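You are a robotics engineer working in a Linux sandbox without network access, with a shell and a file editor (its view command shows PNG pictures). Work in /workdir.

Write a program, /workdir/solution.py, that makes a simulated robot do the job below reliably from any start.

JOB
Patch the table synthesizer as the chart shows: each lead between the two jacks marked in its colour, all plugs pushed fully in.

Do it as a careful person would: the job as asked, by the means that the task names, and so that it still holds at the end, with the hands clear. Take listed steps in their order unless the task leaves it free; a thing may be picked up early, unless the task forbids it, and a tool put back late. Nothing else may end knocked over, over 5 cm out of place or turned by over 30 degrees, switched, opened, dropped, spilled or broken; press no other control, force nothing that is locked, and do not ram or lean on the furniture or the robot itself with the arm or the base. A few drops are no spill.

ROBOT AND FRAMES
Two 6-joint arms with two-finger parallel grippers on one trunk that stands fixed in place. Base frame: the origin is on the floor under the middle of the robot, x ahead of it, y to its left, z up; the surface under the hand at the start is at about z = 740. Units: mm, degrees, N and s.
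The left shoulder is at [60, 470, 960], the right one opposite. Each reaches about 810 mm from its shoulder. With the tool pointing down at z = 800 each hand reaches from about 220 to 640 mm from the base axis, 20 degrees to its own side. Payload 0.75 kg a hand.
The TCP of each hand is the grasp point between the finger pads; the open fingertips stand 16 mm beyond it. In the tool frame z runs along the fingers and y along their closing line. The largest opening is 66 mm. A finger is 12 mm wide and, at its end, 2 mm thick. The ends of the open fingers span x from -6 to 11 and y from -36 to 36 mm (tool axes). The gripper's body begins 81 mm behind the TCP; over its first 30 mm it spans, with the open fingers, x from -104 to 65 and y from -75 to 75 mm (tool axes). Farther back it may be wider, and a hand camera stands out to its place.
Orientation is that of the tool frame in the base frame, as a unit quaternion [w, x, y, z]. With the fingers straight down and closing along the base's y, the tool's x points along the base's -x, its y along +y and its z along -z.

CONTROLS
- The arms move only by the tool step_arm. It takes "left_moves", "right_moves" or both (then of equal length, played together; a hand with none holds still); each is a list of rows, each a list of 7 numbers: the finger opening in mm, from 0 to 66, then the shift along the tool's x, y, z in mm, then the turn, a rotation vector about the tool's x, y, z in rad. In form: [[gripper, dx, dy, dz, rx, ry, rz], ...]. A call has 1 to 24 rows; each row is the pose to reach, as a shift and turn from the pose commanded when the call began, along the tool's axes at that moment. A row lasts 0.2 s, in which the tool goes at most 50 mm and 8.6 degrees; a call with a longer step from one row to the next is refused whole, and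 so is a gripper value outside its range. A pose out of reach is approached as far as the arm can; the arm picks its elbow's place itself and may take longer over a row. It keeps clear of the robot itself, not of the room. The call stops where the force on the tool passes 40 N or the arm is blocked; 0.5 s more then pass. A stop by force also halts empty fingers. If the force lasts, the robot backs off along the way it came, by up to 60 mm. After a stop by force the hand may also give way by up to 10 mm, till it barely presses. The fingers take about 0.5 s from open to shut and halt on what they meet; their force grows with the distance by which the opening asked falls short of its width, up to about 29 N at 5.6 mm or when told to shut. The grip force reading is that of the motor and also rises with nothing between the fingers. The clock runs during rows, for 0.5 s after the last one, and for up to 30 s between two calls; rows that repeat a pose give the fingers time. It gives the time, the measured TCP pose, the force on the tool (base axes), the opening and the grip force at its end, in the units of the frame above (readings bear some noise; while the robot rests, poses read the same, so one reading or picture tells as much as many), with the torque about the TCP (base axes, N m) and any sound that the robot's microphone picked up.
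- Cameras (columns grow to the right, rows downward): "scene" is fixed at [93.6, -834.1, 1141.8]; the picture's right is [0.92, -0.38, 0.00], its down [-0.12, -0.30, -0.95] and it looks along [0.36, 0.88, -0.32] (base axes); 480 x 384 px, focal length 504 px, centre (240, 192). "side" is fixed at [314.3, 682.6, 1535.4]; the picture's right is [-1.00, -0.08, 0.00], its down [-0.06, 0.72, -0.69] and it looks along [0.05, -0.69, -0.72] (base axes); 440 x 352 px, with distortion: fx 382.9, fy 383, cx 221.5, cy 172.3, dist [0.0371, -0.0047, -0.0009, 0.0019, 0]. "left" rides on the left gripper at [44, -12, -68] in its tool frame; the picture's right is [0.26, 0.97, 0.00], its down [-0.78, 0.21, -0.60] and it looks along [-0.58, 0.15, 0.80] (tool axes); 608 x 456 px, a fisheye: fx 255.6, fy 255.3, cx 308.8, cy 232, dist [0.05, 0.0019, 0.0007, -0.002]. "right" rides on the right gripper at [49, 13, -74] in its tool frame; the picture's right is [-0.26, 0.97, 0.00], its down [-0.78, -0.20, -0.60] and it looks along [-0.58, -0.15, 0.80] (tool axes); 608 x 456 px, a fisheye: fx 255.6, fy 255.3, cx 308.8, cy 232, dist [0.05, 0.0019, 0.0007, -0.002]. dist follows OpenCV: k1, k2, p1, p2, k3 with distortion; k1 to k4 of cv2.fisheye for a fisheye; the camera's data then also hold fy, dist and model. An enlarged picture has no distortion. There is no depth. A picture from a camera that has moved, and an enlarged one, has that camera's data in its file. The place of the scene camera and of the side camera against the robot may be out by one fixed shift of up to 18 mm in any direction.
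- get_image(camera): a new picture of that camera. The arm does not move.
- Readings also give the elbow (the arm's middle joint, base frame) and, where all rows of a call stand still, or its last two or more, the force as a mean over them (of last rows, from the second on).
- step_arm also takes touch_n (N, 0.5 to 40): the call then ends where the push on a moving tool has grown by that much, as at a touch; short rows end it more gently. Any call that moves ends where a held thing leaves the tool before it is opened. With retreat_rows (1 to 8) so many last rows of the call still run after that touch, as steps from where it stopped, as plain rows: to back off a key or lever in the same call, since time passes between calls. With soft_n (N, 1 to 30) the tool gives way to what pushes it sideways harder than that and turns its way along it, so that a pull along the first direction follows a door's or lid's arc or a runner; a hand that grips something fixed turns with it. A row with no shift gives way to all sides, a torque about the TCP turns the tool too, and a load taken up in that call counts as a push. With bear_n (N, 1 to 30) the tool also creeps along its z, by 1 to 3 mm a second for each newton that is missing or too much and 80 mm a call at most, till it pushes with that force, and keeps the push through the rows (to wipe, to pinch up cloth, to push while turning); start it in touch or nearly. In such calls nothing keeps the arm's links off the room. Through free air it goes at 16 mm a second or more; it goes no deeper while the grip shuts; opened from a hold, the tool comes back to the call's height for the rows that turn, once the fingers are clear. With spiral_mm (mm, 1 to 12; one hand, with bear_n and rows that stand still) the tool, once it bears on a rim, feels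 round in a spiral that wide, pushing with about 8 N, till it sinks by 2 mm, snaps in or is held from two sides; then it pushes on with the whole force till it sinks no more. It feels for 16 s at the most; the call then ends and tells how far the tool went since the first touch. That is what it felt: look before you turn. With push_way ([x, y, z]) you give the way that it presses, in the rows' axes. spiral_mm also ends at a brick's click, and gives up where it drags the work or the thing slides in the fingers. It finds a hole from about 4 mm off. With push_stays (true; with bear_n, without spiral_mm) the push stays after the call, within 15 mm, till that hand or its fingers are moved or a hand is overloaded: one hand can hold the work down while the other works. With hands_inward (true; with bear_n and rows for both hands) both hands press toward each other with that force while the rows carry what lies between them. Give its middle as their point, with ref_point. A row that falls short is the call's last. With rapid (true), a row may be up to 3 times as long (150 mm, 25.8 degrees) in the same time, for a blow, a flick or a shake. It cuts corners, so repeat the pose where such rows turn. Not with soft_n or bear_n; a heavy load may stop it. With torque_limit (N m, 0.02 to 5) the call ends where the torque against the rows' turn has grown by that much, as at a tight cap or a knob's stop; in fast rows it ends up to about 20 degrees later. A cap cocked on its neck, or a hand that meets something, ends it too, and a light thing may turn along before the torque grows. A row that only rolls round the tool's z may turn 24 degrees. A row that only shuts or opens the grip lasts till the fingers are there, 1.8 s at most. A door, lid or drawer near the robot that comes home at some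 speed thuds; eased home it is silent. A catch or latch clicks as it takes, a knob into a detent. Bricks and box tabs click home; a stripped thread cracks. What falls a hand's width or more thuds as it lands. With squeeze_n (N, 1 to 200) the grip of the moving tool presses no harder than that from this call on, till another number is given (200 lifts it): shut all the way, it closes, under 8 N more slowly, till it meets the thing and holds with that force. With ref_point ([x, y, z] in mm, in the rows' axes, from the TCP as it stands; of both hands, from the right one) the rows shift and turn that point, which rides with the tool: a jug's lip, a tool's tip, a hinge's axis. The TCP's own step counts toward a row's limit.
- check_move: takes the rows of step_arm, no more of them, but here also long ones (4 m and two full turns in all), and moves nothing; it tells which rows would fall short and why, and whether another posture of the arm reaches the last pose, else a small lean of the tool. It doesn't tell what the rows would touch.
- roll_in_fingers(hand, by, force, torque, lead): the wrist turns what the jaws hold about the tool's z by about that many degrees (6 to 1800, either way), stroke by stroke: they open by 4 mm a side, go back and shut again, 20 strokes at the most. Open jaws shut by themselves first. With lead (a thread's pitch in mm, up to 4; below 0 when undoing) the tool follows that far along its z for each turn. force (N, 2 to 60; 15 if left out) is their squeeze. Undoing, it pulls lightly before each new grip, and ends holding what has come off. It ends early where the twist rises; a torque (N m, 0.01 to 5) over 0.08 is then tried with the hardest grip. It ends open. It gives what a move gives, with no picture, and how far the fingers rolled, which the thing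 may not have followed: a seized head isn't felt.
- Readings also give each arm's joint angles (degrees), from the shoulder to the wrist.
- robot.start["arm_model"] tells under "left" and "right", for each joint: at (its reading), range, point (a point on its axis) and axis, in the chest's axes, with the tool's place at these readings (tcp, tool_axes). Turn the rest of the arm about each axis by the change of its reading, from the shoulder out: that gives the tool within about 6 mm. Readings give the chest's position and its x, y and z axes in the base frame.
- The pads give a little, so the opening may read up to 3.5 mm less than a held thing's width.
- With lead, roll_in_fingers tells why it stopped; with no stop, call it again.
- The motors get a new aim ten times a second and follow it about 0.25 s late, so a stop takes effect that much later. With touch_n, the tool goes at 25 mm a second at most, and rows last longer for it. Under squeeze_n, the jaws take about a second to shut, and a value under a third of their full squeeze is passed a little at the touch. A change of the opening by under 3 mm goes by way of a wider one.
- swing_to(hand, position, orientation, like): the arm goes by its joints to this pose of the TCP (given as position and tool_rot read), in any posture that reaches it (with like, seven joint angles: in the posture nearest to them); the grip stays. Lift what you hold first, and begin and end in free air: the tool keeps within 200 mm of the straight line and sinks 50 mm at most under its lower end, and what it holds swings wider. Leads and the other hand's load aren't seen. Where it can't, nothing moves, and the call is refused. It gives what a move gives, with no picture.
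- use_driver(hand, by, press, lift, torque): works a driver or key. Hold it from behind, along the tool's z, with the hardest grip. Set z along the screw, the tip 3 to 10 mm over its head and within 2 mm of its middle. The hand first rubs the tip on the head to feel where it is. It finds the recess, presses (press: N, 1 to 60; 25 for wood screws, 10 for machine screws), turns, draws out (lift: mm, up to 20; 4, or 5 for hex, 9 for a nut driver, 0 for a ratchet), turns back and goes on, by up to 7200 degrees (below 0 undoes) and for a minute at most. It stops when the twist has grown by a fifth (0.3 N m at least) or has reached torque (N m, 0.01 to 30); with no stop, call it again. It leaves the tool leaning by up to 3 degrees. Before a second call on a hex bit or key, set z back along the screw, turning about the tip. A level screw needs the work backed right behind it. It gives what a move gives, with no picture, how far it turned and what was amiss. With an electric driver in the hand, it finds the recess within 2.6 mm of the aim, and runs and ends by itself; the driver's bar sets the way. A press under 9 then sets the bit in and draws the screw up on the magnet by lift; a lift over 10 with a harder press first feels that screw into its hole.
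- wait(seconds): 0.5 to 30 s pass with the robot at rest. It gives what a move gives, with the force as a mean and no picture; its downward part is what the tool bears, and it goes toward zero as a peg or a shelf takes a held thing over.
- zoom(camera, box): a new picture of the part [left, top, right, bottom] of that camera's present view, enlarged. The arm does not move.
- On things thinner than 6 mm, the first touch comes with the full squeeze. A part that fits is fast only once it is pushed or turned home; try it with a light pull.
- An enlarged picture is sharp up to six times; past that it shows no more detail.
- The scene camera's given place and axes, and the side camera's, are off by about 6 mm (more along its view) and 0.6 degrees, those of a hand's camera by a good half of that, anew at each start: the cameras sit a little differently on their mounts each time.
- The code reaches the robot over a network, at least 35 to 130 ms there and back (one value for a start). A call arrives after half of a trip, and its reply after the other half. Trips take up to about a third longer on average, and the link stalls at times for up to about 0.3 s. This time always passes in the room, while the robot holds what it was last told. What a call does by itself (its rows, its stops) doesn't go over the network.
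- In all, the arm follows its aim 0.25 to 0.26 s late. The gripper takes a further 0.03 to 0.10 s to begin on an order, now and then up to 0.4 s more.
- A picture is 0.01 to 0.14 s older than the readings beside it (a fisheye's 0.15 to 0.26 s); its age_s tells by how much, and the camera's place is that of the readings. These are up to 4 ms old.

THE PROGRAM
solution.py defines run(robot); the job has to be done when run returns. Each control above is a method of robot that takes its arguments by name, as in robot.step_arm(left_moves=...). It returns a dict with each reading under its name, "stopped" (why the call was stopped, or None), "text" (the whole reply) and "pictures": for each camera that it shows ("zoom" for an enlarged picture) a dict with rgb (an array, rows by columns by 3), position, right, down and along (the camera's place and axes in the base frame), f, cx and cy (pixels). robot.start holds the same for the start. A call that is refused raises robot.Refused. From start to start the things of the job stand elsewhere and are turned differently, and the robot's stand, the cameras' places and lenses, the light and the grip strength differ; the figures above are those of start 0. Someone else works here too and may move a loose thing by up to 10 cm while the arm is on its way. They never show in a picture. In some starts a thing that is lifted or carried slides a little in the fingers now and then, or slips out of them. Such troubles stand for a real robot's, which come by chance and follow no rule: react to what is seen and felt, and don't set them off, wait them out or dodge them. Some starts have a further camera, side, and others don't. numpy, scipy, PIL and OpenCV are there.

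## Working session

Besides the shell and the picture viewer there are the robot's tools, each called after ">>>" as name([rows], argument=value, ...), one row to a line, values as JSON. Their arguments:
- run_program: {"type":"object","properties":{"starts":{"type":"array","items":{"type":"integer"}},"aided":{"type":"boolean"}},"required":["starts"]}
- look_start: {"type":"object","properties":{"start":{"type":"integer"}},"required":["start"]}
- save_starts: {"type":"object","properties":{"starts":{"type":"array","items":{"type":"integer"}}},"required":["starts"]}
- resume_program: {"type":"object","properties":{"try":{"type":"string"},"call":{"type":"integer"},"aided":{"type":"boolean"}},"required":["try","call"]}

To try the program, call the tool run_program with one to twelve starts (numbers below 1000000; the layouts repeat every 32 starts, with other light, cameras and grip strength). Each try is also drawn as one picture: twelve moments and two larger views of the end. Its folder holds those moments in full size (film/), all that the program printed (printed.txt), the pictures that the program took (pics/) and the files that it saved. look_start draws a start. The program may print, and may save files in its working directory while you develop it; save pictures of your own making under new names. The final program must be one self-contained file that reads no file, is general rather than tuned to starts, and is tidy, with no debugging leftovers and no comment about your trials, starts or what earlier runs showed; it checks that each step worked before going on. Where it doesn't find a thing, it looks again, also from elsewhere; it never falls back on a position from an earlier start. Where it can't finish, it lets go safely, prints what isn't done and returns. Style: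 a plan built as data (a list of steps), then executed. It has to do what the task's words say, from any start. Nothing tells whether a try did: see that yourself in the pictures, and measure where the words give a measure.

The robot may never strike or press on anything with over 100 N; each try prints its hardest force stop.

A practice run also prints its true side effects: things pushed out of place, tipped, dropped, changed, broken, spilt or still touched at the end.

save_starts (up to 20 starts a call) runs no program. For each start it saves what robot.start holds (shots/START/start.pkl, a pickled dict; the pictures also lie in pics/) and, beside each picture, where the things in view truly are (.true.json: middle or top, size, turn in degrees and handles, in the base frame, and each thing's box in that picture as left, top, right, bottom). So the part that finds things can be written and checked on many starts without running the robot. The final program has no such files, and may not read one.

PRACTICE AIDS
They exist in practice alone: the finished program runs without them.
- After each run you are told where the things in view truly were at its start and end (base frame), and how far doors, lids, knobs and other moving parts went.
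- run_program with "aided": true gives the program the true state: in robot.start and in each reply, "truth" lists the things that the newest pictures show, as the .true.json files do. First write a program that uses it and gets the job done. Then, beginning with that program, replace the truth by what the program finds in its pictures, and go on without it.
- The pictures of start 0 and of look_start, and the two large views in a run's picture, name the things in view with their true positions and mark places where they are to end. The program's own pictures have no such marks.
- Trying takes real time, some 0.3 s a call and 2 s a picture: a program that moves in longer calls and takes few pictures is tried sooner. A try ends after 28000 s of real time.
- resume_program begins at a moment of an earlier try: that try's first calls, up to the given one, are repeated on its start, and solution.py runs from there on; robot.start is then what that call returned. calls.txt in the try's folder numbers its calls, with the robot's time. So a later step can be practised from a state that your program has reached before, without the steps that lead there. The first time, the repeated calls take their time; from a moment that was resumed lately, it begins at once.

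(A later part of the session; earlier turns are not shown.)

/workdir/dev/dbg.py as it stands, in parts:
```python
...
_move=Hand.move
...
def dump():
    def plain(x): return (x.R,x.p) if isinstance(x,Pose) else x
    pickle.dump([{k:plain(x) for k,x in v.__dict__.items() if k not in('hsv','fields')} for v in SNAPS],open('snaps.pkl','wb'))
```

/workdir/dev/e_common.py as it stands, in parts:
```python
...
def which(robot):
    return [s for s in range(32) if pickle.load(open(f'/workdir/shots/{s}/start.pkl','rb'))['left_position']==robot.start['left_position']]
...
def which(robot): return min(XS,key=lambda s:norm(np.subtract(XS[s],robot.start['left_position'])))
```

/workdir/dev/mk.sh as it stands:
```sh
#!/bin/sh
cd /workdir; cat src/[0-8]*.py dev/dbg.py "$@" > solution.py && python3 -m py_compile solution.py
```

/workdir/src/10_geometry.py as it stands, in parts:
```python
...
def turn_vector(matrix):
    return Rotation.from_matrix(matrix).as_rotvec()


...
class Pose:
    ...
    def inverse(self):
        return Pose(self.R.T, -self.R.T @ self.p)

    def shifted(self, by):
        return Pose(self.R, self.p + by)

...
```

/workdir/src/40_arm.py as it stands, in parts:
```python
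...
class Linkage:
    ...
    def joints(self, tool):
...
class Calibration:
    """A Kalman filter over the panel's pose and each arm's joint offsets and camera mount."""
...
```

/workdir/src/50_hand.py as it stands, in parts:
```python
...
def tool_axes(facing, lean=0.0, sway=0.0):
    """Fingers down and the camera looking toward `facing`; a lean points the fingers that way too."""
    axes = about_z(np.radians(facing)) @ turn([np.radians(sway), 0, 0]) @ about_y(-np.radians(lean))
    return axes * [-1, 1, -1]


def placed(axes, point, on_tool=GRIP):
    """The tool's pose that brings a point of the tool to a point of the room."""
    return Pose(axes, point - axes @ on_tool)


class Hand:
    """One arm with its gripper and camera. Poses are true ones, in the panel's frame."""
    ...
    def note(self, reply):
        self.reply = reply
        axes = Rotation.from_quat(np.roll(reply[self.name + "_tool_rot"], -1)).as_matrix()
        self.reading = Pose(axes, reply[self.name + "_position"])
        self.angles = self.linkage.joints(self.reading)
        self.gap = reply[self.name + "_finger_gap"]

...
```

View /workdir/view/a.png

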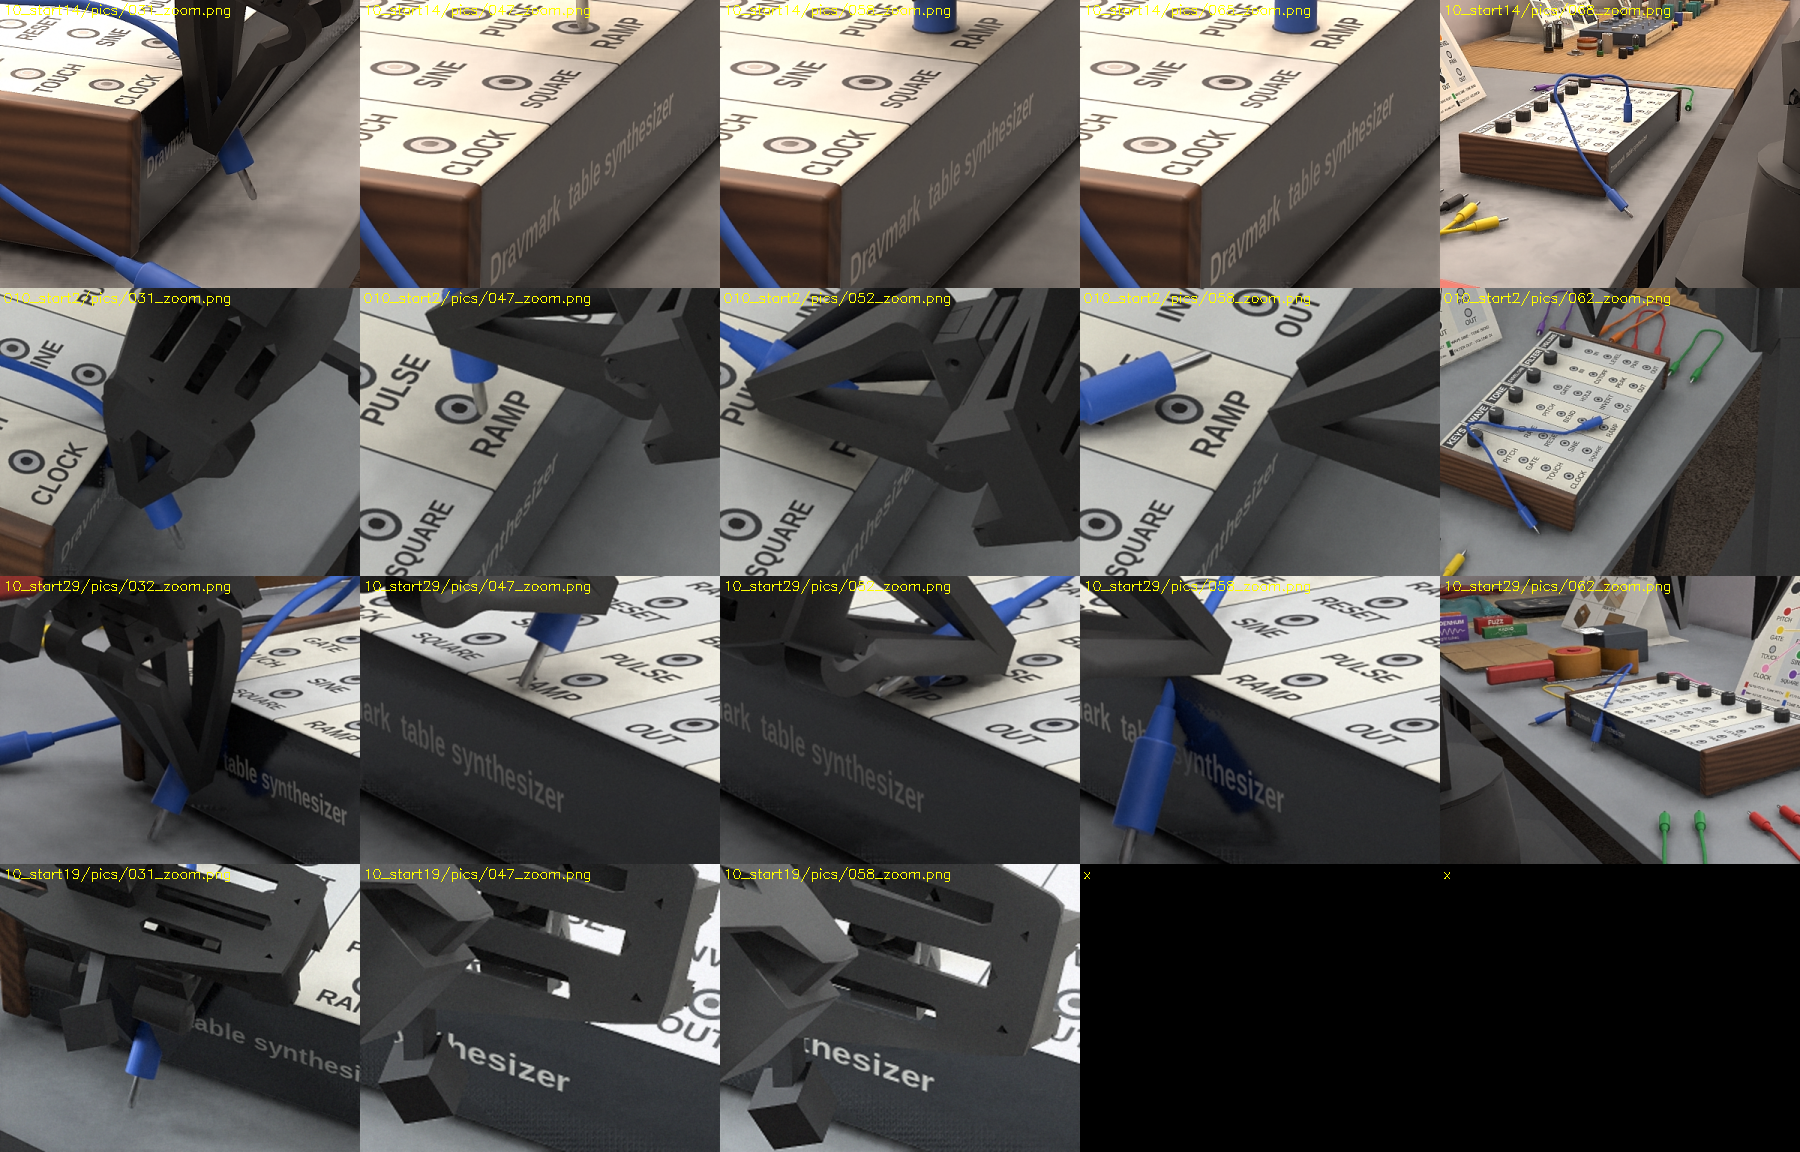

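```bash
cd /workdir && head -4 runs/010_start14/log.txt | cut -c1-300; head -3 runs/010_start14/calls.txt | cut -c1-300; cat > dev/e3.py <<'E'
def experiment(robot):
    cal=Calibration();cal.state[:3]=450,0,795
    H=Hand(robot,'left',cal),Hand(robot,'right',cal);rng=np.random.default_rng(which(robot));D=[]
    def both(goals,pace=42,rest=1):
        rows={}
        for h,g in zip(H,goals):
            got=[];h.play=lambda aims,o:got.extend(aims);_move(h,g,pace=pace,rest=rest);rows[h]=got
        n=max(map(len,rows.values()));kw={}
        for h in H:
            a=rows[h]+rows[h][-1:]*(n-len(rows[h]));st=[h.aim.inverse()@x for x in a]
            kw[h.name+'_moves']=[[float(v) for v in (66,*s.p,*turn_vector(s.R))] for s in st];h.aim=a[-1];rows[h]=a
        r=robot.step_arm(**kw)
        for h in H:
            q0=h.angles;h.note(r);D.append((h.name,q0,np.array([h.linkage.joints(a) for a in rows[h]]),h.angles,(h.aim.R,h.aim.p),r[h.name+'_wrist_force'],r['stopped']))
    for P,f,l in (((-50,130,90),-20,40),((-120,280,30),90,0),((60,200,80),0,40),((130,260,40),70,0)):
        base=[placed(tool_axes(f*h.side,l),np.array(P)*[1,h.side,1]) for h in H]
        both(base)
        for i in range(30):
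            if i%6==5: both([h.pose for h in H]);continue
            sc=[25,6,2,3,1][i%6]
            both([b.shifted(rng.uniform(-1,1,3)*sc) for b in base],pace=rng.choice([42,6]))
    pickle.dump((D,robot.start['arm_model']),open('lag.pkl','wb'))
E
dev/mk.sh dev/e_common.py dev/e3.py
```

```text
[1 2.0 1] r move [-124.5 -429.2  177. ] err [-2.   2.3  3. ] [ 0.  -0.5  0.3] F [3.7, 0.2, 1.5] gap 66.1 0.1 lag [ 0.79 -0.56  0.3   0.43 -0.52  0.54] ease 52 
[3 4.3 3] l move [-81.1  29.3 180.8] err [ -1.4   1.  -15.3] [1.6 0.7 0.2] F [0.5, -1.2, 2.1] gap 50.2 0.0 lag [ 0.04 -0.3  -0.18 -0.29 -0.42 -0.23] ease 43 {'rest': 1, 'opening': 50}
[4 4.3 5] l bearings True [ 64.1 -18.4   3.1] [ 1.8  -0.38  0.16] (21, np.float64(3.3))
[5 5.8 6] l move [-52.1  34.9 150.8] err [ -3.8   0.8 -14.9] [1.  1.  0.2] F [2.9, -5.6, 0.3] gap 50.2 0.1 lag [-0.02 -2.37 -0.63  0.23  0.22 -0.4 ] ease 46 {'rest': 1, 'opening': 50}
1 2.0 s step_arm
2 2.7 s swing_to
3 4.3 s step_arm
```

>>> run_program(starts=[14,2,29])

```text
start 14: the program ran to its end; ended at 153 s after 124 calls; force stops 0; side effects: none; picture: runs/011_start14/film.png
truly, at the start (base frame, mm): red patch lead middle [432.0, -313.0, 744.0]; red plug middle [394.0, -225.0, 746.0], turned -165.0 degrees; red plug middle [429.0, -217.0, 746.0], turned -168.0 degrees; yellow patch lead middle [458.0, 392.0, 745.0]; yellow plug middle [409.0, 316.0, 746.0], turned -39.0 degrees; yellow plug middle [444.0, 298.0, 747.0], turned -28.0 degrees; pink patch lead middle [537.0, 297.0, 743.0]; pink plug middle [580.0, 210.0, 746.0], turned 142.0 degrees; pink plug middle [611.0, 233.0, 746.0], turned -155.0 degrees; green patch lead middle [338.0, -338.0, 743.0]; green plug middle [304.0, -247.0, 746.0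], turned 29.0 degrees; green plug middle [342.0, -241.0, 746.0], turned 177.0 degrees; purple patch lead middle [558.0, -352.0, 743.0]; purple plug middle [583.0, -258.0, 746.0], turned 130.0 degrees; purple plug middle [617.0, -275.0, 746.0], turned -5.0 degrees; blue patch lead middle [342.0, 365.0, 743.0]
truly, at the end (base frame, mm): red patch lead middle [432.0, -313.0, 744.0]; red plug middle [394.0, -225.0, 746.0], turned -165.0 degrees; red plug middle [429.0, -217.0, 746.0], turned -168.0 degrees; yellow patch lead middle [458.0, 392.0, 745.0]; yellow plug middle [409.0, 316.0, 746.0], turned -39.0 degrees; yellow plug middle [444.0, 298.0, 747.0], turned -28.0 degrees; pink patch lead middle [537.0, 297.0, 743.0]; pink plug middle [580.0, 210.0, 746.0], turned 142.0 degrees; pink plug middle [611.0, 233.0, 746.0], turned -155.0 degrees; green patch lead middle [338.0, -338.0, 743.0]; green plug middle [304.0, -247.0, 746.0], turned 29.0 degrees; green plug middle [342.0, -241.0, 746.0], turned 177.0 degrees; purple patch lead middle [558.0, -352.0, 743.0]; purple plug middle [583.0, -258.0, 746.0], turned 130.0 degrees; purple plug middle [617.0, -275.0, 746.0], turned -5.0 degrees; blue patch lead middle [342.0, 365.0, 743.0]

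start 2: the program ran to its end; ended at 156 s after 124 calls; force stops 0; side effects: none; picture: runs/011_start2/film.png
truly, at the start (base frame, mm): red patch lead middle [494.0, -340.0, 743.0]; red plug middle [444.0, -259.0, 746.0], turned 140.0 degrees; red plug middle [479.0, -243.0, 746.0], turned 46.0 degrees; yellow patch lead middle [457.0, 396.0, 743.0]; yellow plug middle [447.0, 300.0, 746.0], turned 54.0 degrees; yellow plug middle [484.0, 303.0, 746.0], turned 121.0 degrees; pink patch lead middle [650.0, 288.0, 743.0]; pink plug middle [629.0, 194.0, 746.0], turned 13.0 degrees; pink plug middle [666.0, 192.0, 746.0], turned 160.0 degrees; green patch lead middle [388.0, -327.0, 743.0]; green plug middle [364.0, -233.0, 746.0], turned 24.0 degrees; green plug middle [402.0, -231.0, 746.0], turned 172.0 degrees; purple patch lead middle [668.0, -315.0, 743.0]; purple plug middle [616.0, -233.0, 746.0], turned 177.0 degrees; purple plug middle [652.0, -219.0, 746.0], turned 42.0 degrees; blue patch lead middle [362.0, 337.0, 743.0]
truly, at the end (base frame, mm): red patch lead middle [494.0, -340.0, 743.0]; red plug middle [444.0, -259.0, 746.0], turned 140.0 degrees; red plug middle [479.0, -243.0, 746.0], turned 46.0 degrees; yellow patch lead middle [457.0, 396.0, 743.0]; yellow plug middle [447.0, 300.0, 746.0], turned 54.0 degrees; yellow plug middle [484.0, 303.0, 746.0], turned 121.0 degrees; pink patch lead middle [650.0, 288.0, 743.0]; pink plug middle [629.0, 194.0, 746.0], turned 13.0 degrees; pink plug middle [666.0, 192.0, 746.0], turned 160.0 degrees; green patch lead middle [388.0, -327.0, 743.0]; green plug middle [364.0, -233.0, 746.0], turned 24.0 degrees; green plug middle [402.0, -231.0, 746.0], turned 172.0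 degrees; purple patch lead middle [668.0, -315.0, 743.0]; purple plug middle [616.0, -233.0, 746.0], turned 177.0 degrees; purple plug middle [652.0, -219.0, 746.0], turned 42.0 degrees; blue patch lead middle [362.0, 337.0, 743.0]

start 29: the program ran to its end; ended at 146 s after 124 calls; force stops 0; side effects: none; picture: runs/011_start29/film.png
truly, at the start (base frame, mm): red patch lead middle [427.0, -453.0, 743.0]; red plug middle [422.0, -357.0, 746.0], turned 33.0 degrees; red plug middle [459.0, -362.0, 746.0], turned 12.0 degrees; yellow patch lead middle [457.0, 298.0, 743.0]; yellow plug middle [440.0, 202.0, 746.0], turned 34.0 degrees; yellow plug middle [478.0, 203.0, 746.0], turned 134.0 degrees; pink patch lead middle [691.0, 259.0, 743.0]; pink plug middle [657.0, 168.0, 746.0], turned 6.0 degrees; pink plug middle [695.0, 162.0, 746.0], turned 152.0 degrees; green patch lead middle [306.0, -395.0, 742.0]; green plug middle [336.0, -303.0, 746.0], turned -29.0 degrees; green plug middle [369.0, -322.0, 746.0], turned -29.0 degrees; purple patch lead middle [658.0, -430.0, 743.0]; purple plug middle [610.0, -346.0, 746.0], turned 174.0 degrees; purple plug middle [647.0, -334.0, 746.0], turned 39.0 degrees; blue patch lead middle [352.0, 298.0, 743.0]
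truly, at the end (base frame, mm): red patch lead middle [427.0, -453.0, 743.0]; red plug middle [422.0, -357.0, 746.0], turned 33.0 degrees; red plug middle [459.0, -362.0, 746.0], turned 12.0 degrees; yellow patch lead middle [457.0, 298.0, 743.0]; yellow plug middle [440.0, 202.0, 746.0], turned 34.0 degrees; yellow plug middle [478.0, 203.0, 746.0], turned 134.0 degrees; pink patch lead middle [691.0, 259.0, 743.0]; pink plug middle [657.0, 168.0, 746.0], turned 6.0 degrees; pink plug middle [695.0, 162.0, 746.0], turned 152.0 degrees; green patch lead middle [306.0, -395.0, 742.0]; green plug middle [336.0, -303.0, 746.0], turned -29.0 degrees; green plug middle [369.0, -322.0, 746.0], turned -29.0 degrees; purple patch lead middle [658.0, -430.0, 743.0]; purple plug middle [610.0, -346.0, 746.0], turned 174.0 degrees; purple plug middle [647.0, -334.0, 746.0], turned 39.0 degrees; blue patch lead middle [352.0, 298.0, 743.0]
```

```bash
cd /workdir && ls src dev runs && wc -l src/* dev/* && cat src/00* src/10* src/15* src/20*
```

```text
dev:
cal.pkl
cal1.py
cal2.py
cal3.py
dbg.py
e1.py
e2.py
e3.py
e_common.py
fing.pkl
fing.py
fing2.py
geo0.py
kin0.py
lib0.py
load.py
mk.sh
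mont.py
t2.py
t3.py
t4.py
t_find.py

runs:
002_start1
004_start2
005_start14
006_start14
007_start0
007_start16
007_start30
007_start31
007_start4
007_start9
008_start0
008_start12
008_start4
008_start9
009_start14
009_start19
009_start2
009_start29
010_start14
010_start19
010_start2
010_start29
011_start14
011_start2
011_start29

src:
00_head.py
10_geometry.py
15_outline.py
20_panel.py
25_gripper.py
30_plug.py
32_held.py
40_arm.py
50_hand.py
       8 src/00_head.py
     142 src/10_geometry.py
      42 src/15_outline.py
     116 src/20_panel.py
      27 src/25_gripper.py
     105 src/30_plug.py
      52 src/32_held.py
      72 src/40_arm.py
     144 src/50_hand.py
    4858 dev/cal.pkl
      24 dev/cal1.py
      33 dev/cal2.py
      36 dev/cal3.py
      39 dev/dbg.py
      55 dev/e1.py
      30 dev/e2.py
      22 dev/e3.py
      57 dev/e_common.py
   50142 dev/fing.pkl
      38 dev/fing.py
      29 dev/fing2.py
      52 dev/geo0.py
      13 dev/kin0.py
      44 dev/lib0.py
      10 dev/load.py
       2 dev/mk.sh
      15 dev/mont.py
      14 dev/t2.py
      21 dev/t3.py
      33 dev/t4.py
      16 dev/t_find.py
   56291 total
import copy

import cv2
import numpy as np
from scipy.spatial.transform import Rotation

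cv2.setNumThreads(1)

# ---------------------------------------------------------------- geometry

UP = np.array([0.0, 0.0, 1.0])


def unit(v):
    v = np.asarray(v, float)
    return v / (np.linalg.norm(v, axis=-1, keepdims=True) + 1e-12)


def norm(v):
    return np.linalg.norm(v, axis=-1)


def skew(v):
    """Cross-product matrices of one vector or of many."""
    v = np.asarray(v, float)
    m = np.zeros(v.shape + (3,))
    m[..., 2, 1], m[..., 0, 2], m[..., 1, 0] = v[..., 0], v[..., 1], v[..., 2]
    return m - np.swapaxes(m, -1, -2)


def turn(vector):
    """The rotation matrix of a rotation vector."""
    return cv2.Rodrigues(np.array(vector, float))[0]


def turn_vector(matrix):
    return Rotation.from_matrix(matrix).as_rotvec()


def angle_between(a, b):
    return np.degrees(np.arccos(np.clip(np.sum(unit(a) * unit(b), -1), -1, 1)))


def heading(degrees):
    return np.array([np.cos(np.radians(degrees)), np.sin(np.radians(degrees)), 0.0])


class Pose:
    """A rigid placement: axes (as columns) and origin."""

    def __init__(self, axes=np.eye(3), origin=(0, 0, 0)):
        self.R = np.array(axes, float)
        self.p = np.array(origin, float)

    def __matmul__(self, other):
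        return Pose(self.R @ other.R, self.R @ other.p + self.p)

    def __call__(self, points):
        return np.asarray(points, float) @ self.R.T + self.p

    def inverse(self):
        return Pose(self.R.T, -self.R.T @ self.p)

    def shifted(self, by):
        return Pose(self.R, self.p + by)

    def nudged(self, twist):
        """Shifted by twist[:3] and turned about its own origin by twist[3:]."""
        return Pose(turn(twist[3:]) @ self.R, self.p + twist[:3])

    def twist_to(self, other):
        return np.r_[other.p - self.p, turn_vector(other.R @ self.R.T)]


class View:
    """A picture, its lens and the pose of its camera."""

    def __init__(self, picture, pose=None):
        self.rgb = picture["rgb"]
        self.focal = np.array([picture["f"], picture.get("fy", picture["f"])])
        self.centre = np.array([picture["cx"], picture["cy"]]) - 0.5
        self.fisheye = picture.get("model") == "fisheye"
        self.dist = picture.get("dist", np.zeros(4))
        axes = np.column_stack([picture["right"], picture["down"], picture["along"]])
        self.told = Pose(Rotation.from_matrix(axes).as_matrix(), picture["position"])
        self.pose = pose or self.told

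    def _bend(self, t):
        k, t2 = self.dist, t * t
        if self.fisheye:
            return 1 + t2 * (k[0] + t2 * (k[1] + t2 * (k[2] + t2 * k[3])))
        return 1 + t2 * (k[0] + t2 * k[1])

    def project(self, points):
        d = (np.asarray(points, float) - self.pose.p) @ self.pose.R
        r = np.hypot(d[..., 0], d[..., 1]) + 1e-9
        t = np.minimum(np.arctan2(r, d[..., 2]), 1.5)
        if not self.fisheye:
            t = np.minimum(np.tan(t), 3)
        return self.centre + self.focal * d[..., :2] * (t * self._bend(t) / r)[..., None]

    def bearings(self, pixels):
        """Unit rays through these pixels, in the camera's axes."""
        n = (np.asarray(pixels, float) - self.centre) / self.focal
        t = r = norm(n)[..., None] + 1e-9
        for _ in range(6):
            t = r / self._bend(t)
        if not self.fisheye:
            t = np.arctan(t)
        return np.concatenate([n / r * np.sin(t), np.cos(t)], -1)

    def on_level(self, pixels, z):
        """Where the rays through these pixels meet the level z."""
        rays = self.bearings(pixels) @ self.pose.R.T
        return self.pose.p + rays * (z - self.pose.p[2]) / np.minimum(rays[..., 2:], -1e-3)

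    def shows(self, pixels, margin=2):
        size = np.array(self.rgb.shape[1::-1])
        inside = np.all((pixels >= margin) & (pixels <= size - 1 - margin), -1)
        if self.fisheye:
            inside &= norm(pixels - self.centre) < 0.49 * size[0] - margin
        return inside


def sample(image, pixels):
    """The image's values at any array of pixel positions."""
    pixels = np.asarray(pixels, np.float32)
    flat = pixels.reshape(-1, pixels.shape[-2] if pixels.ndim > 1 else 1, 2)
    out = cv2.remap(image, flat, None, cv2.INTER_LINEAR, borderMode=cv2.BORDER_REPLICATE)
    return out.reshape(pixels.shape[:-1] + image.shape[2:])


def level_grid(x_range, y_range, z, step):
    xs, ys = np.arange(*x_range, step), np.arange(*y_range, step)
    return np.stack(np.broadcast_arrays(xs[:, None], ys[None], float(z)), -1)


def peaks(score, floor, spacing):
    """Local maxima of a score map as (row, column) to a fraction of a cell, and their scores."""
    top = (score == cv2.dilate(score, np.ones((spacing, spacing)))) & (score > floor)
    top[[0, -1]] = top[:, [0, -1]] = False
    r, c = np.nonzero(top)

    def vertex(before, after):
        return 0.5 * (after - before) / np.maximum(2 * score[r, c] - before - after, 1e-6)

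    return np.column_stack([r + vertex(score[r - 1, c], score[r + 1, c]),
                            c + vertex(score[r, c - 1], score[r, c + 1])]), score[r, c]


def slopes_of(function, values, steps):
    """How the function's outputs change with each of the values."""
    base = function(values)
    return np.column_stack([(function(values + step) - base) / step.sum() for step in np.diag(steps)])


def find_edges(field, pairs, reach):
    """How far outward of each point (in pixels) the field drops most, and by how much. NaN is unseen."""
    outward = pairs[:, 1] - pairs[:, 0]
    step = np.maximum(0.5, norm(outward) * reach / 10)[:, None]
    places = np.arange(-15, 16)
    profile = sample(field, pairs[:, :1] + unit(outward)[:, None] * (step * places)[..., None])
    drop = np.nan_to_num(profile[:, :-6] + profile[:, 1:-5] + profile[:, 2:-4]
                         - profile[:, 4:-2] - profile[:, 5:-1] - profile[:, 6:]) / 3
    offsets, rows = step * places[3:-3], np.arange(len(pairs))
    nearness = np.exp(-0.7 * (offsets / (1 + reach * norm(outward)[:, None])) ** 2)
    best = 1 + np.argmax((drop * nearness)[:, 1:-1], 1)
    before, top, after = drop[rows, best - 1], drop[rows, best], drop[rows, best + 1]
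    vertex = np.clip(0.5 * (after - before) / np.maximum(2 * top - before - after, 1e-4), -1, 1)
    return offsets[rows, best] + vertex * step[:, 0], top


def fit_outline(outline, fields, start, covariance, reaches):
    """Fits values so that outline(values) lies on the fields' edges; gives them and their covariance.

    The outline holds, for each field, pairs of pixels 1 mm apart: a point on it and one outside.
    """
    information, values = np.linalg.inv(covariance), np.array(start, float)
    steps = np.sqrt(np.diag(covariance)) * 1e-3
    for reach in reaches:
        pairs = outline(values)
        scale = np.concatenate([norm(p[:, 1] - p[:, 0]) for p in pairs])
        normals = np.concatenate([unit(p[:, 1] - p[:, 0]) for p in pairs])
        offsets, drops = np.hstack([find_edges(field, p, reach) for field, p in zip(fields, pairs)])
        slopes = slopes_of(lambda v: np.sum(np.concatenate(outline(v))[:, 0] * normals, 1), values, steps)
        noise = np.hypot(0.7, scale * reach / 5)
        weighted = slopes.T * np.clip(3 * drops - 0.4, 0, 1) / (noise ** 2 + offsets ** 2)
        covariance = np.linalg.inv(information + weighted @ slopes)
        values = values + covariance @ (weighted @ offsets + information @ (start - values))
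    return values, covariance, np.clip(3 * drops - 0.4, 0, 1) * (np.abs(offsets) < 2 * noise)


# ---------------------------------------------------------------- the synthesizer
# All work is done in the panel's frame: the origin is the middle of the jack field on the
# panel's face, x points to the knobs, y to the left and z up.

COLUMNS, ROWS = 6, 4
JACKS = np.array([[(1.5 - row) * 32, (2.5 - column) * 56, 0.0]
                  for column in range(COLUMNS) for row in range(ROWS)])


def ring_template(step, radii, shades, blur):
    n = int(radii[-1] / step)
    r = np.hypot(*np.mgrid[-4 * n - 1.5:4 * n + 2, -4 * n - 1.5:4 * n + 2]) * step / 4
    fine = np.float32(np.r_[shades, shades[-1]][np.searchsorted(radii, r)])
    return cv2.GaussianBlur(cv2.resize(fine, None, fx=0.25, fy=0.25, interpolation=cv2.INTER_AREA), (0, 0), blur / step)


def find_rings(view, margin, step):
    """Bearings and match scores of all that looks like a jack's printed ring near the panel."""
    grid = level_grid((-57 - margin, 57 + margin), (-149 - margin, 149 + margin), 0, step)
    grey = cv2.cvtColor(view.rgb, cv2.COLOR_RGB2GRAY).astype(np.float32)
    pixels = view.project(grid)
    flat = sample(cv2.GaussianBlur(grey, (0, 0), 0.7), pixels)
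    flat[::2, ::2] += 4  # keeps blank areas from matching by chance
    template = ring_template(step, (2, 3.9, 6.3, 8), (0.5, 0.7, 0, 1), 0.5)
    score = cv2.matchTemplate(flat, template, cv2.TM_CCOEFF_NORMED)
    cells, scores = peaks(score, 0.55, int(9 / step))
    points = grid[0, 0] + np.c_[(cells + len(template) // 2) * step, np.zeros(len(cells))]
    whole = view.shows(view.project(points[:, None] + [7 * heading(a) for a in range(0, 360, 60)])).all(1)
    return unit(view.pose.inverse()(points[whole])), scores[whole]


def bearing_model(camera, points):
    """Bearings of the points from the camera, and how they change as the camera is nudged."""
    offsets = points - camera.p
    rays = unit(offsets)
    across = (np.eye(3) - rays[:, :, None] * rays[:, None]) / norm(offsets)[:, None, None]
    return rays @ camera.R, camera.R.T @ np.concatenate([-across, skew(rays)], 2)


def fit_camera(camera, guess, information, points, bearings, noise, rounds):
    """The camera pose that best explains the bearings, its covariance and its squared misfit."""
    for _ in range(rounds):
        expected, slopes = bearing_model(camera, points)
        misfit = (bearings - expected) / noise
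        weights = 1 / (1 + norm(misfit) ** 2 / 9)
        rows = slopes.reshape(-1, 6) / noise
        weighted = rows.T * np.repeat(weights, 3)
        covariance = np.linalg.inv(information + weighted @ rows)
        camera = camera.nudged(covariance @ (weighted @ misfit.ravel() + information @ camera.twist_to(guess)))
    off = camera.twist_to(guess)
    misfit = norm(bearings - bearing_model(camera, points)[0]) / noise
    return camera, covariance, off @ information @ off + np.sum(np.minimum(misfit ** 2, 25))


def match_lattice(points, bearings, scores, guess, covariance, noise=0.004):
    """Pairs seen marks with lattice points, growing from single pairs outward.

    Gives the best camera pose, its pairs (point, mark) and its lead over the next best reading.
    """
    information = np.linalg.inv(covariance)

    def gates(camera, spread):
        expected, slopes = bearing_model(camera, points)
        spreads = slopes @ spread @ np.swapaxes(slopes, 1, 2) + noise ** 2 * np.eye(3)
        offs = bearings[None] - expected[:, None]
        spreads = spreads + 0.01 * expected[:, :, None] * expected[:, None]
        return np.sum(offs @ np.linalg.inv(spreads) * offs, -1), np.log(np.linalg.det(spreads))

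    first = gates(guess, covariance)[0]
    readings, tried = [(0.0, guess, [])], set()
    for mark in np.argsort(-scores)[:3]:
        for point in np.nonzero(first[:, mark] < 20)[0]:
            if (point, mark) in tried:
                continue
            pairs, camera = [(point, mark)], guess
            while True:
                used, marks = np.transpose(pairs)
                camera, spread, misfit = fit_camera(camera, guess, information, points[used], bearings[marks],
                                                    noise * (4 if len(pairs) == 1 else 1), 4 if len(pairs) < 4 else 2)
                distance, size = gates(camera, spread)
                distance[used] = distance[:, marks] = np.inf
                cost = np.where(distance < 16, distance + size[:, None] - 15 * scores, np.inf)
                if not np.isfinite(cost.min()):
                    break
                pairs.append(np.unravel_index(np.argmin(cost), cost.shape))
            tried.update(pairs)
            readings.append((np.sum(24 * scores[marks] - 8) - misfit, camera, pairs))
    readings.sort(key=lambda reading: -reading[0])
    worth, camera, pairs = readings[0]
    rivals = [other[0] for other in readings[1:] if len(set(other[2]) & set(pairs)) <= len(pairs) // 2]
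    return camera, pairs, worth - max(rivals + [0])


def locate_camera(view, covariance):
    """Corrects view.pose by the jacks that the picture shows; gives the new covariance or None."""
    guess, information = view.pose, np.linalg.inv(covariance)
    doubt = np.sqrt(covariance[0, 0] + covariance[1, 1] + guess.p[2] ** 2 * (covariance[3, 3] + covariance[4, 4]))
    bearings, scores = find_rings(view, min(10 + 3 * doubt, 220), 0.8)
    if len(scores) < 3:
        return None
    camera, pairs, lead = match_lattice(JACKS, bearings, scores, guess, covariance)
    if len(pairs) < 3 or lead < 5:
        return None
    view.pose = camera
    bearings, scores = find_rings(view, 2, 0.5)
    spots = view.on_level(view.project(camera(bearings)), 0)
    gaps = norm(spots[:, None] - JACKS)
    good = (gaps.min(1) < 2.5) & (scores > min(0.7, np.sort(np.r_[0, 0, 0, 0, scores])[-4] - 0.01))
    if good.sum() < 3:
        view.pose = guess
        return None
    view.free_jacks = gaps.argmin(1)[good]
    view.pose, covariance, view.misfit = fit_camera(camera, guess, information, JACKS[view.free_jacks], bearings[good], 0.001, 8)
    return covariance
```

```bash
cd /workdir && cat src/25* src/30* src/32*
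```

```text
# ---------------------------------------------------------------- the gripper's shape (tool axes)

GRIP = np.array([3.0, 0.0, 11.0])  # where the axis of a held plug passes between the pads
HINGE = np.array([8.3, 0.0, 11.0])  # the point about which a lightly held plug turns when its tail is pushed up
# The edges of a fingertip that the hand's camera sees; y counts from the pad outward.
FINGER_EDGES = np.array([[[12.8, 14.6, -9], [8.3, 2, 16]], [[8, 0, 16], [-1.55, 0, 16]],
                         [[-1.55, 0, 16], [-10.8, 2.5, -9]]])
# A finger as tapered blocks, each given by its two end faces: z, the range of x, the range of y.
FINGER = [[(16, -1.55, 8.2, 0, 2), (-35, -20.5, 18, 5.1, 27.5)],
          [(-35, -21, 24, 5.1, 30), (-72, -31, 30, 6, 34)]]


def corners(block):
    return np.array([(x, y, face[0]) for face in block for x in face[1:3] for y in face[3:]], float)


def finger_mask(view, tool, gap, sides=(1, -1)):
    """The pixels that the fingers cover."""
    mask = np.zeros(view.rgb.shape[:2], np.uint8)
    for side in sides:
        for block in FINGER:
            points = tool((corners(block) + [0, gap / 2, 0]) * [1, side, 1])
            pixels = view.project(np.linspace(points[:, None], points[None], 5).reshape(-1, 3))
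            cv2.fillConvexPoly(mask, cv2.convexHull(np.int32(pixels)), 1)
    return cv2.dilate(mask, np.ones((3, 3)), iterations=int(view.focal[0] / 120)) > 0


# ---------------------------------------------------------------- the plugs

# For each colour: the range of its hue in degrees, and the saturations at which it begins and is full.
PALETTE = {"red": (-8, 9, 0.15, 0.5), "orange": (16, 34, 0.35, 0.62), "yellow": (43, 75, 0.1, 0.4),
           "green": (105, 160, 0.12, 0.42), "blue": (200, 238, 0.2, 0.52), "purple": (255, 295, 0.1, 0.38),
           "pink": (305, 345, 0.05, 0.2)}
BODY, RADIUS, PIN, TAIL = 13.0, 6.0, 27.0, 23.0  # from the body's middle to its ends, side, tip and tail


def balanced_hsv(rgb):
    """Hue, saturation and value after the picture's greys have been made neutral."""
    some = rgb[::4, ::4].reshape(-1, 3).astype(np.float32) + 1
    greys = some[(some.max(1) > 70) & (some.max(1) < 250) & (some.min(1) > 0.7 * some.max(1))]
    cast = np.median(greys / greys.mean(1, keepdims=True), 0) if len(greys) > 300 else 1
    return cv2.cvtColor(cv2.GaussianBlur(np.float32(rgb / cast / 255), (0, 0), 0.7), cv2.COLOR_RGB2HSV)


def likeness(hsv, colour):
    """How much each pixel looks like a lead of this colour, from 0 to 1."""
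    hue, saturation, value = np.moveaxis(hsv, -1, 0)
    if colour == "black":
        return np.clip((0.5 - value) / 0.25, 0, 1) * np.clip((0.14 - saturation * value) / 0.06, 0, 1)
    low, high, faint, full = PALETTE[colour]
    off = np.abs((hue - (low + high) / 2 + 180) % 360 - 180) - (high - low) / 2
    saturation = saturation * np.clip(value / 0.12, 0, 1)
    return np.clip(1 - off / 6, 0, 1) * np.clip((saturation - faint) / (full - faint), 0, 1)


def turned_outline(view, middle, axis, sides, rims):
    """The outline of a turned part, as pairs of pixels: a point on it and one 1 mm outside.

    Sides are (place along the axis, radius); rims also tell which way they face and at what angles to sample.
    """
    middle, axis = middle[..., None, :], unit(axis)[..., None, :]
    sight = middle - view.pose.p
    side = unit(np.cross(axis, sight))
    across, forward = np.cross(side, axis), np.cross(unit(sight), side)
    along, radii = np.transpose(sides)[..., None]
    points = [middle + axis * along + side * radii * sign for sign in (1, -1)]
    normals = [side * sign + 0 * along for sign in (1, -1)]
    for place, radius, facing, degrees in rims:
        cos, sin = np.cos(np.radians(degrees))[:, None], np.sin(np.radians(degrees))[:, None]
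        slant = np.sum(unit(sight + axis * place) * axis, -1, keepdims=True)
        points.append(middle + axis * place + radius * (side * cos - across * sin * facing * np.sign(slant)))
        normals.append(unit(side * cos * np.abs(slant) + forward * sin * facing))
    points, normals = np.concatenate(points, -2), np.concatenate(normals, -2)
    return view.project(np.stack([points, points + normals], -2))


def plug_outline(view, middle, axis):
    sides = [(a, RADIUS) for a in np.linspace(-11, 11, 7)] + [(-17, 3.45), (-19, 3.15), (-21, 2.9), (-26, 2), (-29, 2)]
    rims = [(BODY, RADIUS, 1, (20, 32, 45, 58, 122, 135, 148, 160)), (-12.3, RADIUS, -1, (20, 30, 40, 140, 150, 160))]
    return turned_outline(view, middle, axis, sides, rims)


class Plug:
    """A plug's place: the middle of its body and the direction of its pin."""

    def __init__(self, middle, axis, covariance=None, support=0.0):
        self.middle, self.axis = np.array(middle, float), unit(axis)
        self.covariance, self.support = covariance, support

    def at(self, along):
        return self.middle + np.multiply.outer(along, self.axis)


def fit_plug(views, fields, guess, spread, reaches=(4, 3, 2, 1.5, 1, 1)):
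    def outline(values):
        return [plug_outline(view, values[:3], values[3:]) for view in views]

    values, covariance, held = fit_outline(outline, fields, np.r_[guess.middle, guess.axis],
                                           np.diag(np.square(spread)), reaches)
    return Plug(values[:3], values[3:], covariance, held.mean())


def contrast(view, field, middles, axes, margin):
    """How well each guess at a plug parts the field's inside from its outside."""
    pairs = plug_outline(view, middles, axes)
    points, outward = pairs[..., 0, :], (pairs[..., 1, :] - pairs[..., 0, :]) * margin
    return np.nan_to_num(sample(field, points - outward) - sample(field, points + outward), nan=0.2).mean(-1)


def find_plugs(view, field, levels):
    """All plugs that the field shows between these two levels, the surest first."""
    thickness = cv2.distanceTransform(np.uint8(np.nan_to_num(field) > 0.5), cv2.DIST_L2, 5)
    cells, radii = peaks(cv2.GaussianBlur(thickness, (0, 0), 1), 2, 9)
    axes = np.array([heading(a) * np.cos(dip) - UP * np.sin(dip) for a in range(0, 360, 15) for dip in (0, 0.6)])
    plugs = []
    for pixel, radius in zip(cells[:, ::-1], radii):
        spots = np.array([view.on_level(pixel, z) for z in np.linspace(*levels, 3)])
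        sizes = (radius + 0.5) * norm(spots - view.pose.p) / view.focal[0]
        spots = spots[(sizes > 3.5) & (sizes < 13)]
        if not len(spots) or any(norm(view.project(p.at([-8, 0, 8])) - pixel).min() < radius for p in plugs):
            continue
        middles = spots[:, None, None] + np.array([-6, 0, 6])[:, None, None] * axes
        middles, turned = (a.reshape(-1, 3) for a in np.broadcast_arrays(middles, axes))
        scores = contrast(view, field, middles, turned, 2)
        best = np.argmax(scores)
        if scores[best] > 0.35:
            plug = fit_plug([view], [field], Plug(middles[best], turned[best]), [15, 15, 15, 0.3, 0.3, 0.3])
            if plug.support > 0.55:
                plugs.append(plug)
    return sorted(plugs, key=lambda plug: -plug.support)


def fine_outline(view, middle, axis):
    """Like plug_outline, for a plug so near that its pin and the steps of its body show."""
    sides = ([(a, 1.75) for a in np.linspace(17, 24.5, 7)] + [(26, 1.3)] + [(a, RADIUS) for a in np.linspace(-11, 12, 10)]
             + [(a, 5.82 + 0.14 * a) for a in np.linspace(-22, -16, 5)])
    rims = [(PIN, 0.9, 1, (50, 75, 105, 130)), (BODY, RADIUS, 1, (20, 30, 40, 50, 60, 120, 130, 140, 150, 160)),
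            (-12.3, RADIUS, -1, (15, 25, 35, 45, 135, 145, 155, 165)), (-TAIL, 2.6, -1, (25, 155))]
    return turned_outline(view, middle, axis, sides, rims)


def evolve(score, guesses, tolerances):
    """Breeds guesses toward the best score(guesses, tolerance) as the tolerance shrinks."""
    rng = np.random.default_rng(0)
    for stage, tolerance in enumerate(tolerances):
        scores = score(guesses, tolerance)
        best = guesses[np.argsort(-scores)[:450 // (stage + 3)]]
        a, b, c = best[rng.integers(len(best), size=(3, 500))]
        guesses = np.r_[best, a + (b - c) * rng.uniform(0.1, 0.8, (500, 1))]
    return best[:4].mean(0), scores.max()


def scatter(mean, spread, count):
    return mean + spread * np.random.default_rng(1).normal(size=(count, len(mean)))


def sharpness(view, pairs, tolerance):
    """How clearly the picture has an edge within so many mm of each outline, from 0 to 1."""
    points, outward = pairs[..., 0, :], (pairs[..., 1, :] - pairs[..., 0, :]) * tolerance
    image = cv2.GaussianBlur(np.sqrt(np.float32(view.rgb) / 255), (0, 0), 0.7 * np.median(norm(outward[0])))
    change = norm(sample(image, points + outward) - sample(image, points - outward))
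    return np.mean(change / (change + 0.1), -1)


def find_held_plug(view, mount, slant, doubt):
    """The plug between the fingers, in tool axes, if it stands about `slant` degrees off the tool's z."""
    view = copy.copy(view)
    view.pose = mount
    mean, spread = np.array([-6, 0.5, 0, np.radians(slant), 0]), np.array([3, 2, 0.4, np.radians(doubt), 0.02])

    def unpack(values):
        along, off, aside, angle, wobble = np.moveaxis(values, -1, 0)
        sin, cos = np.sin(angle), np.cos(angle)
        middle = HINGE + np.stack([along * sin + off * cos, aside, along * cos - off * sin], -1)
        return middle, np.stack([sin, wobble, cos], -1)

    def score(guesses, tolerance):
        oddness = norm((guesses - mean) / spread) ** 2
        return sharpness(view, fine_outline(view, *unpack(guesses)), tolerance) - 0.002 * oddness

    values, support = evolve(score, scatter(mean, spread, 3000), np.geomspace(0.6, 0.1, 11))
    return Plug(*unpack(values), support=support)
```

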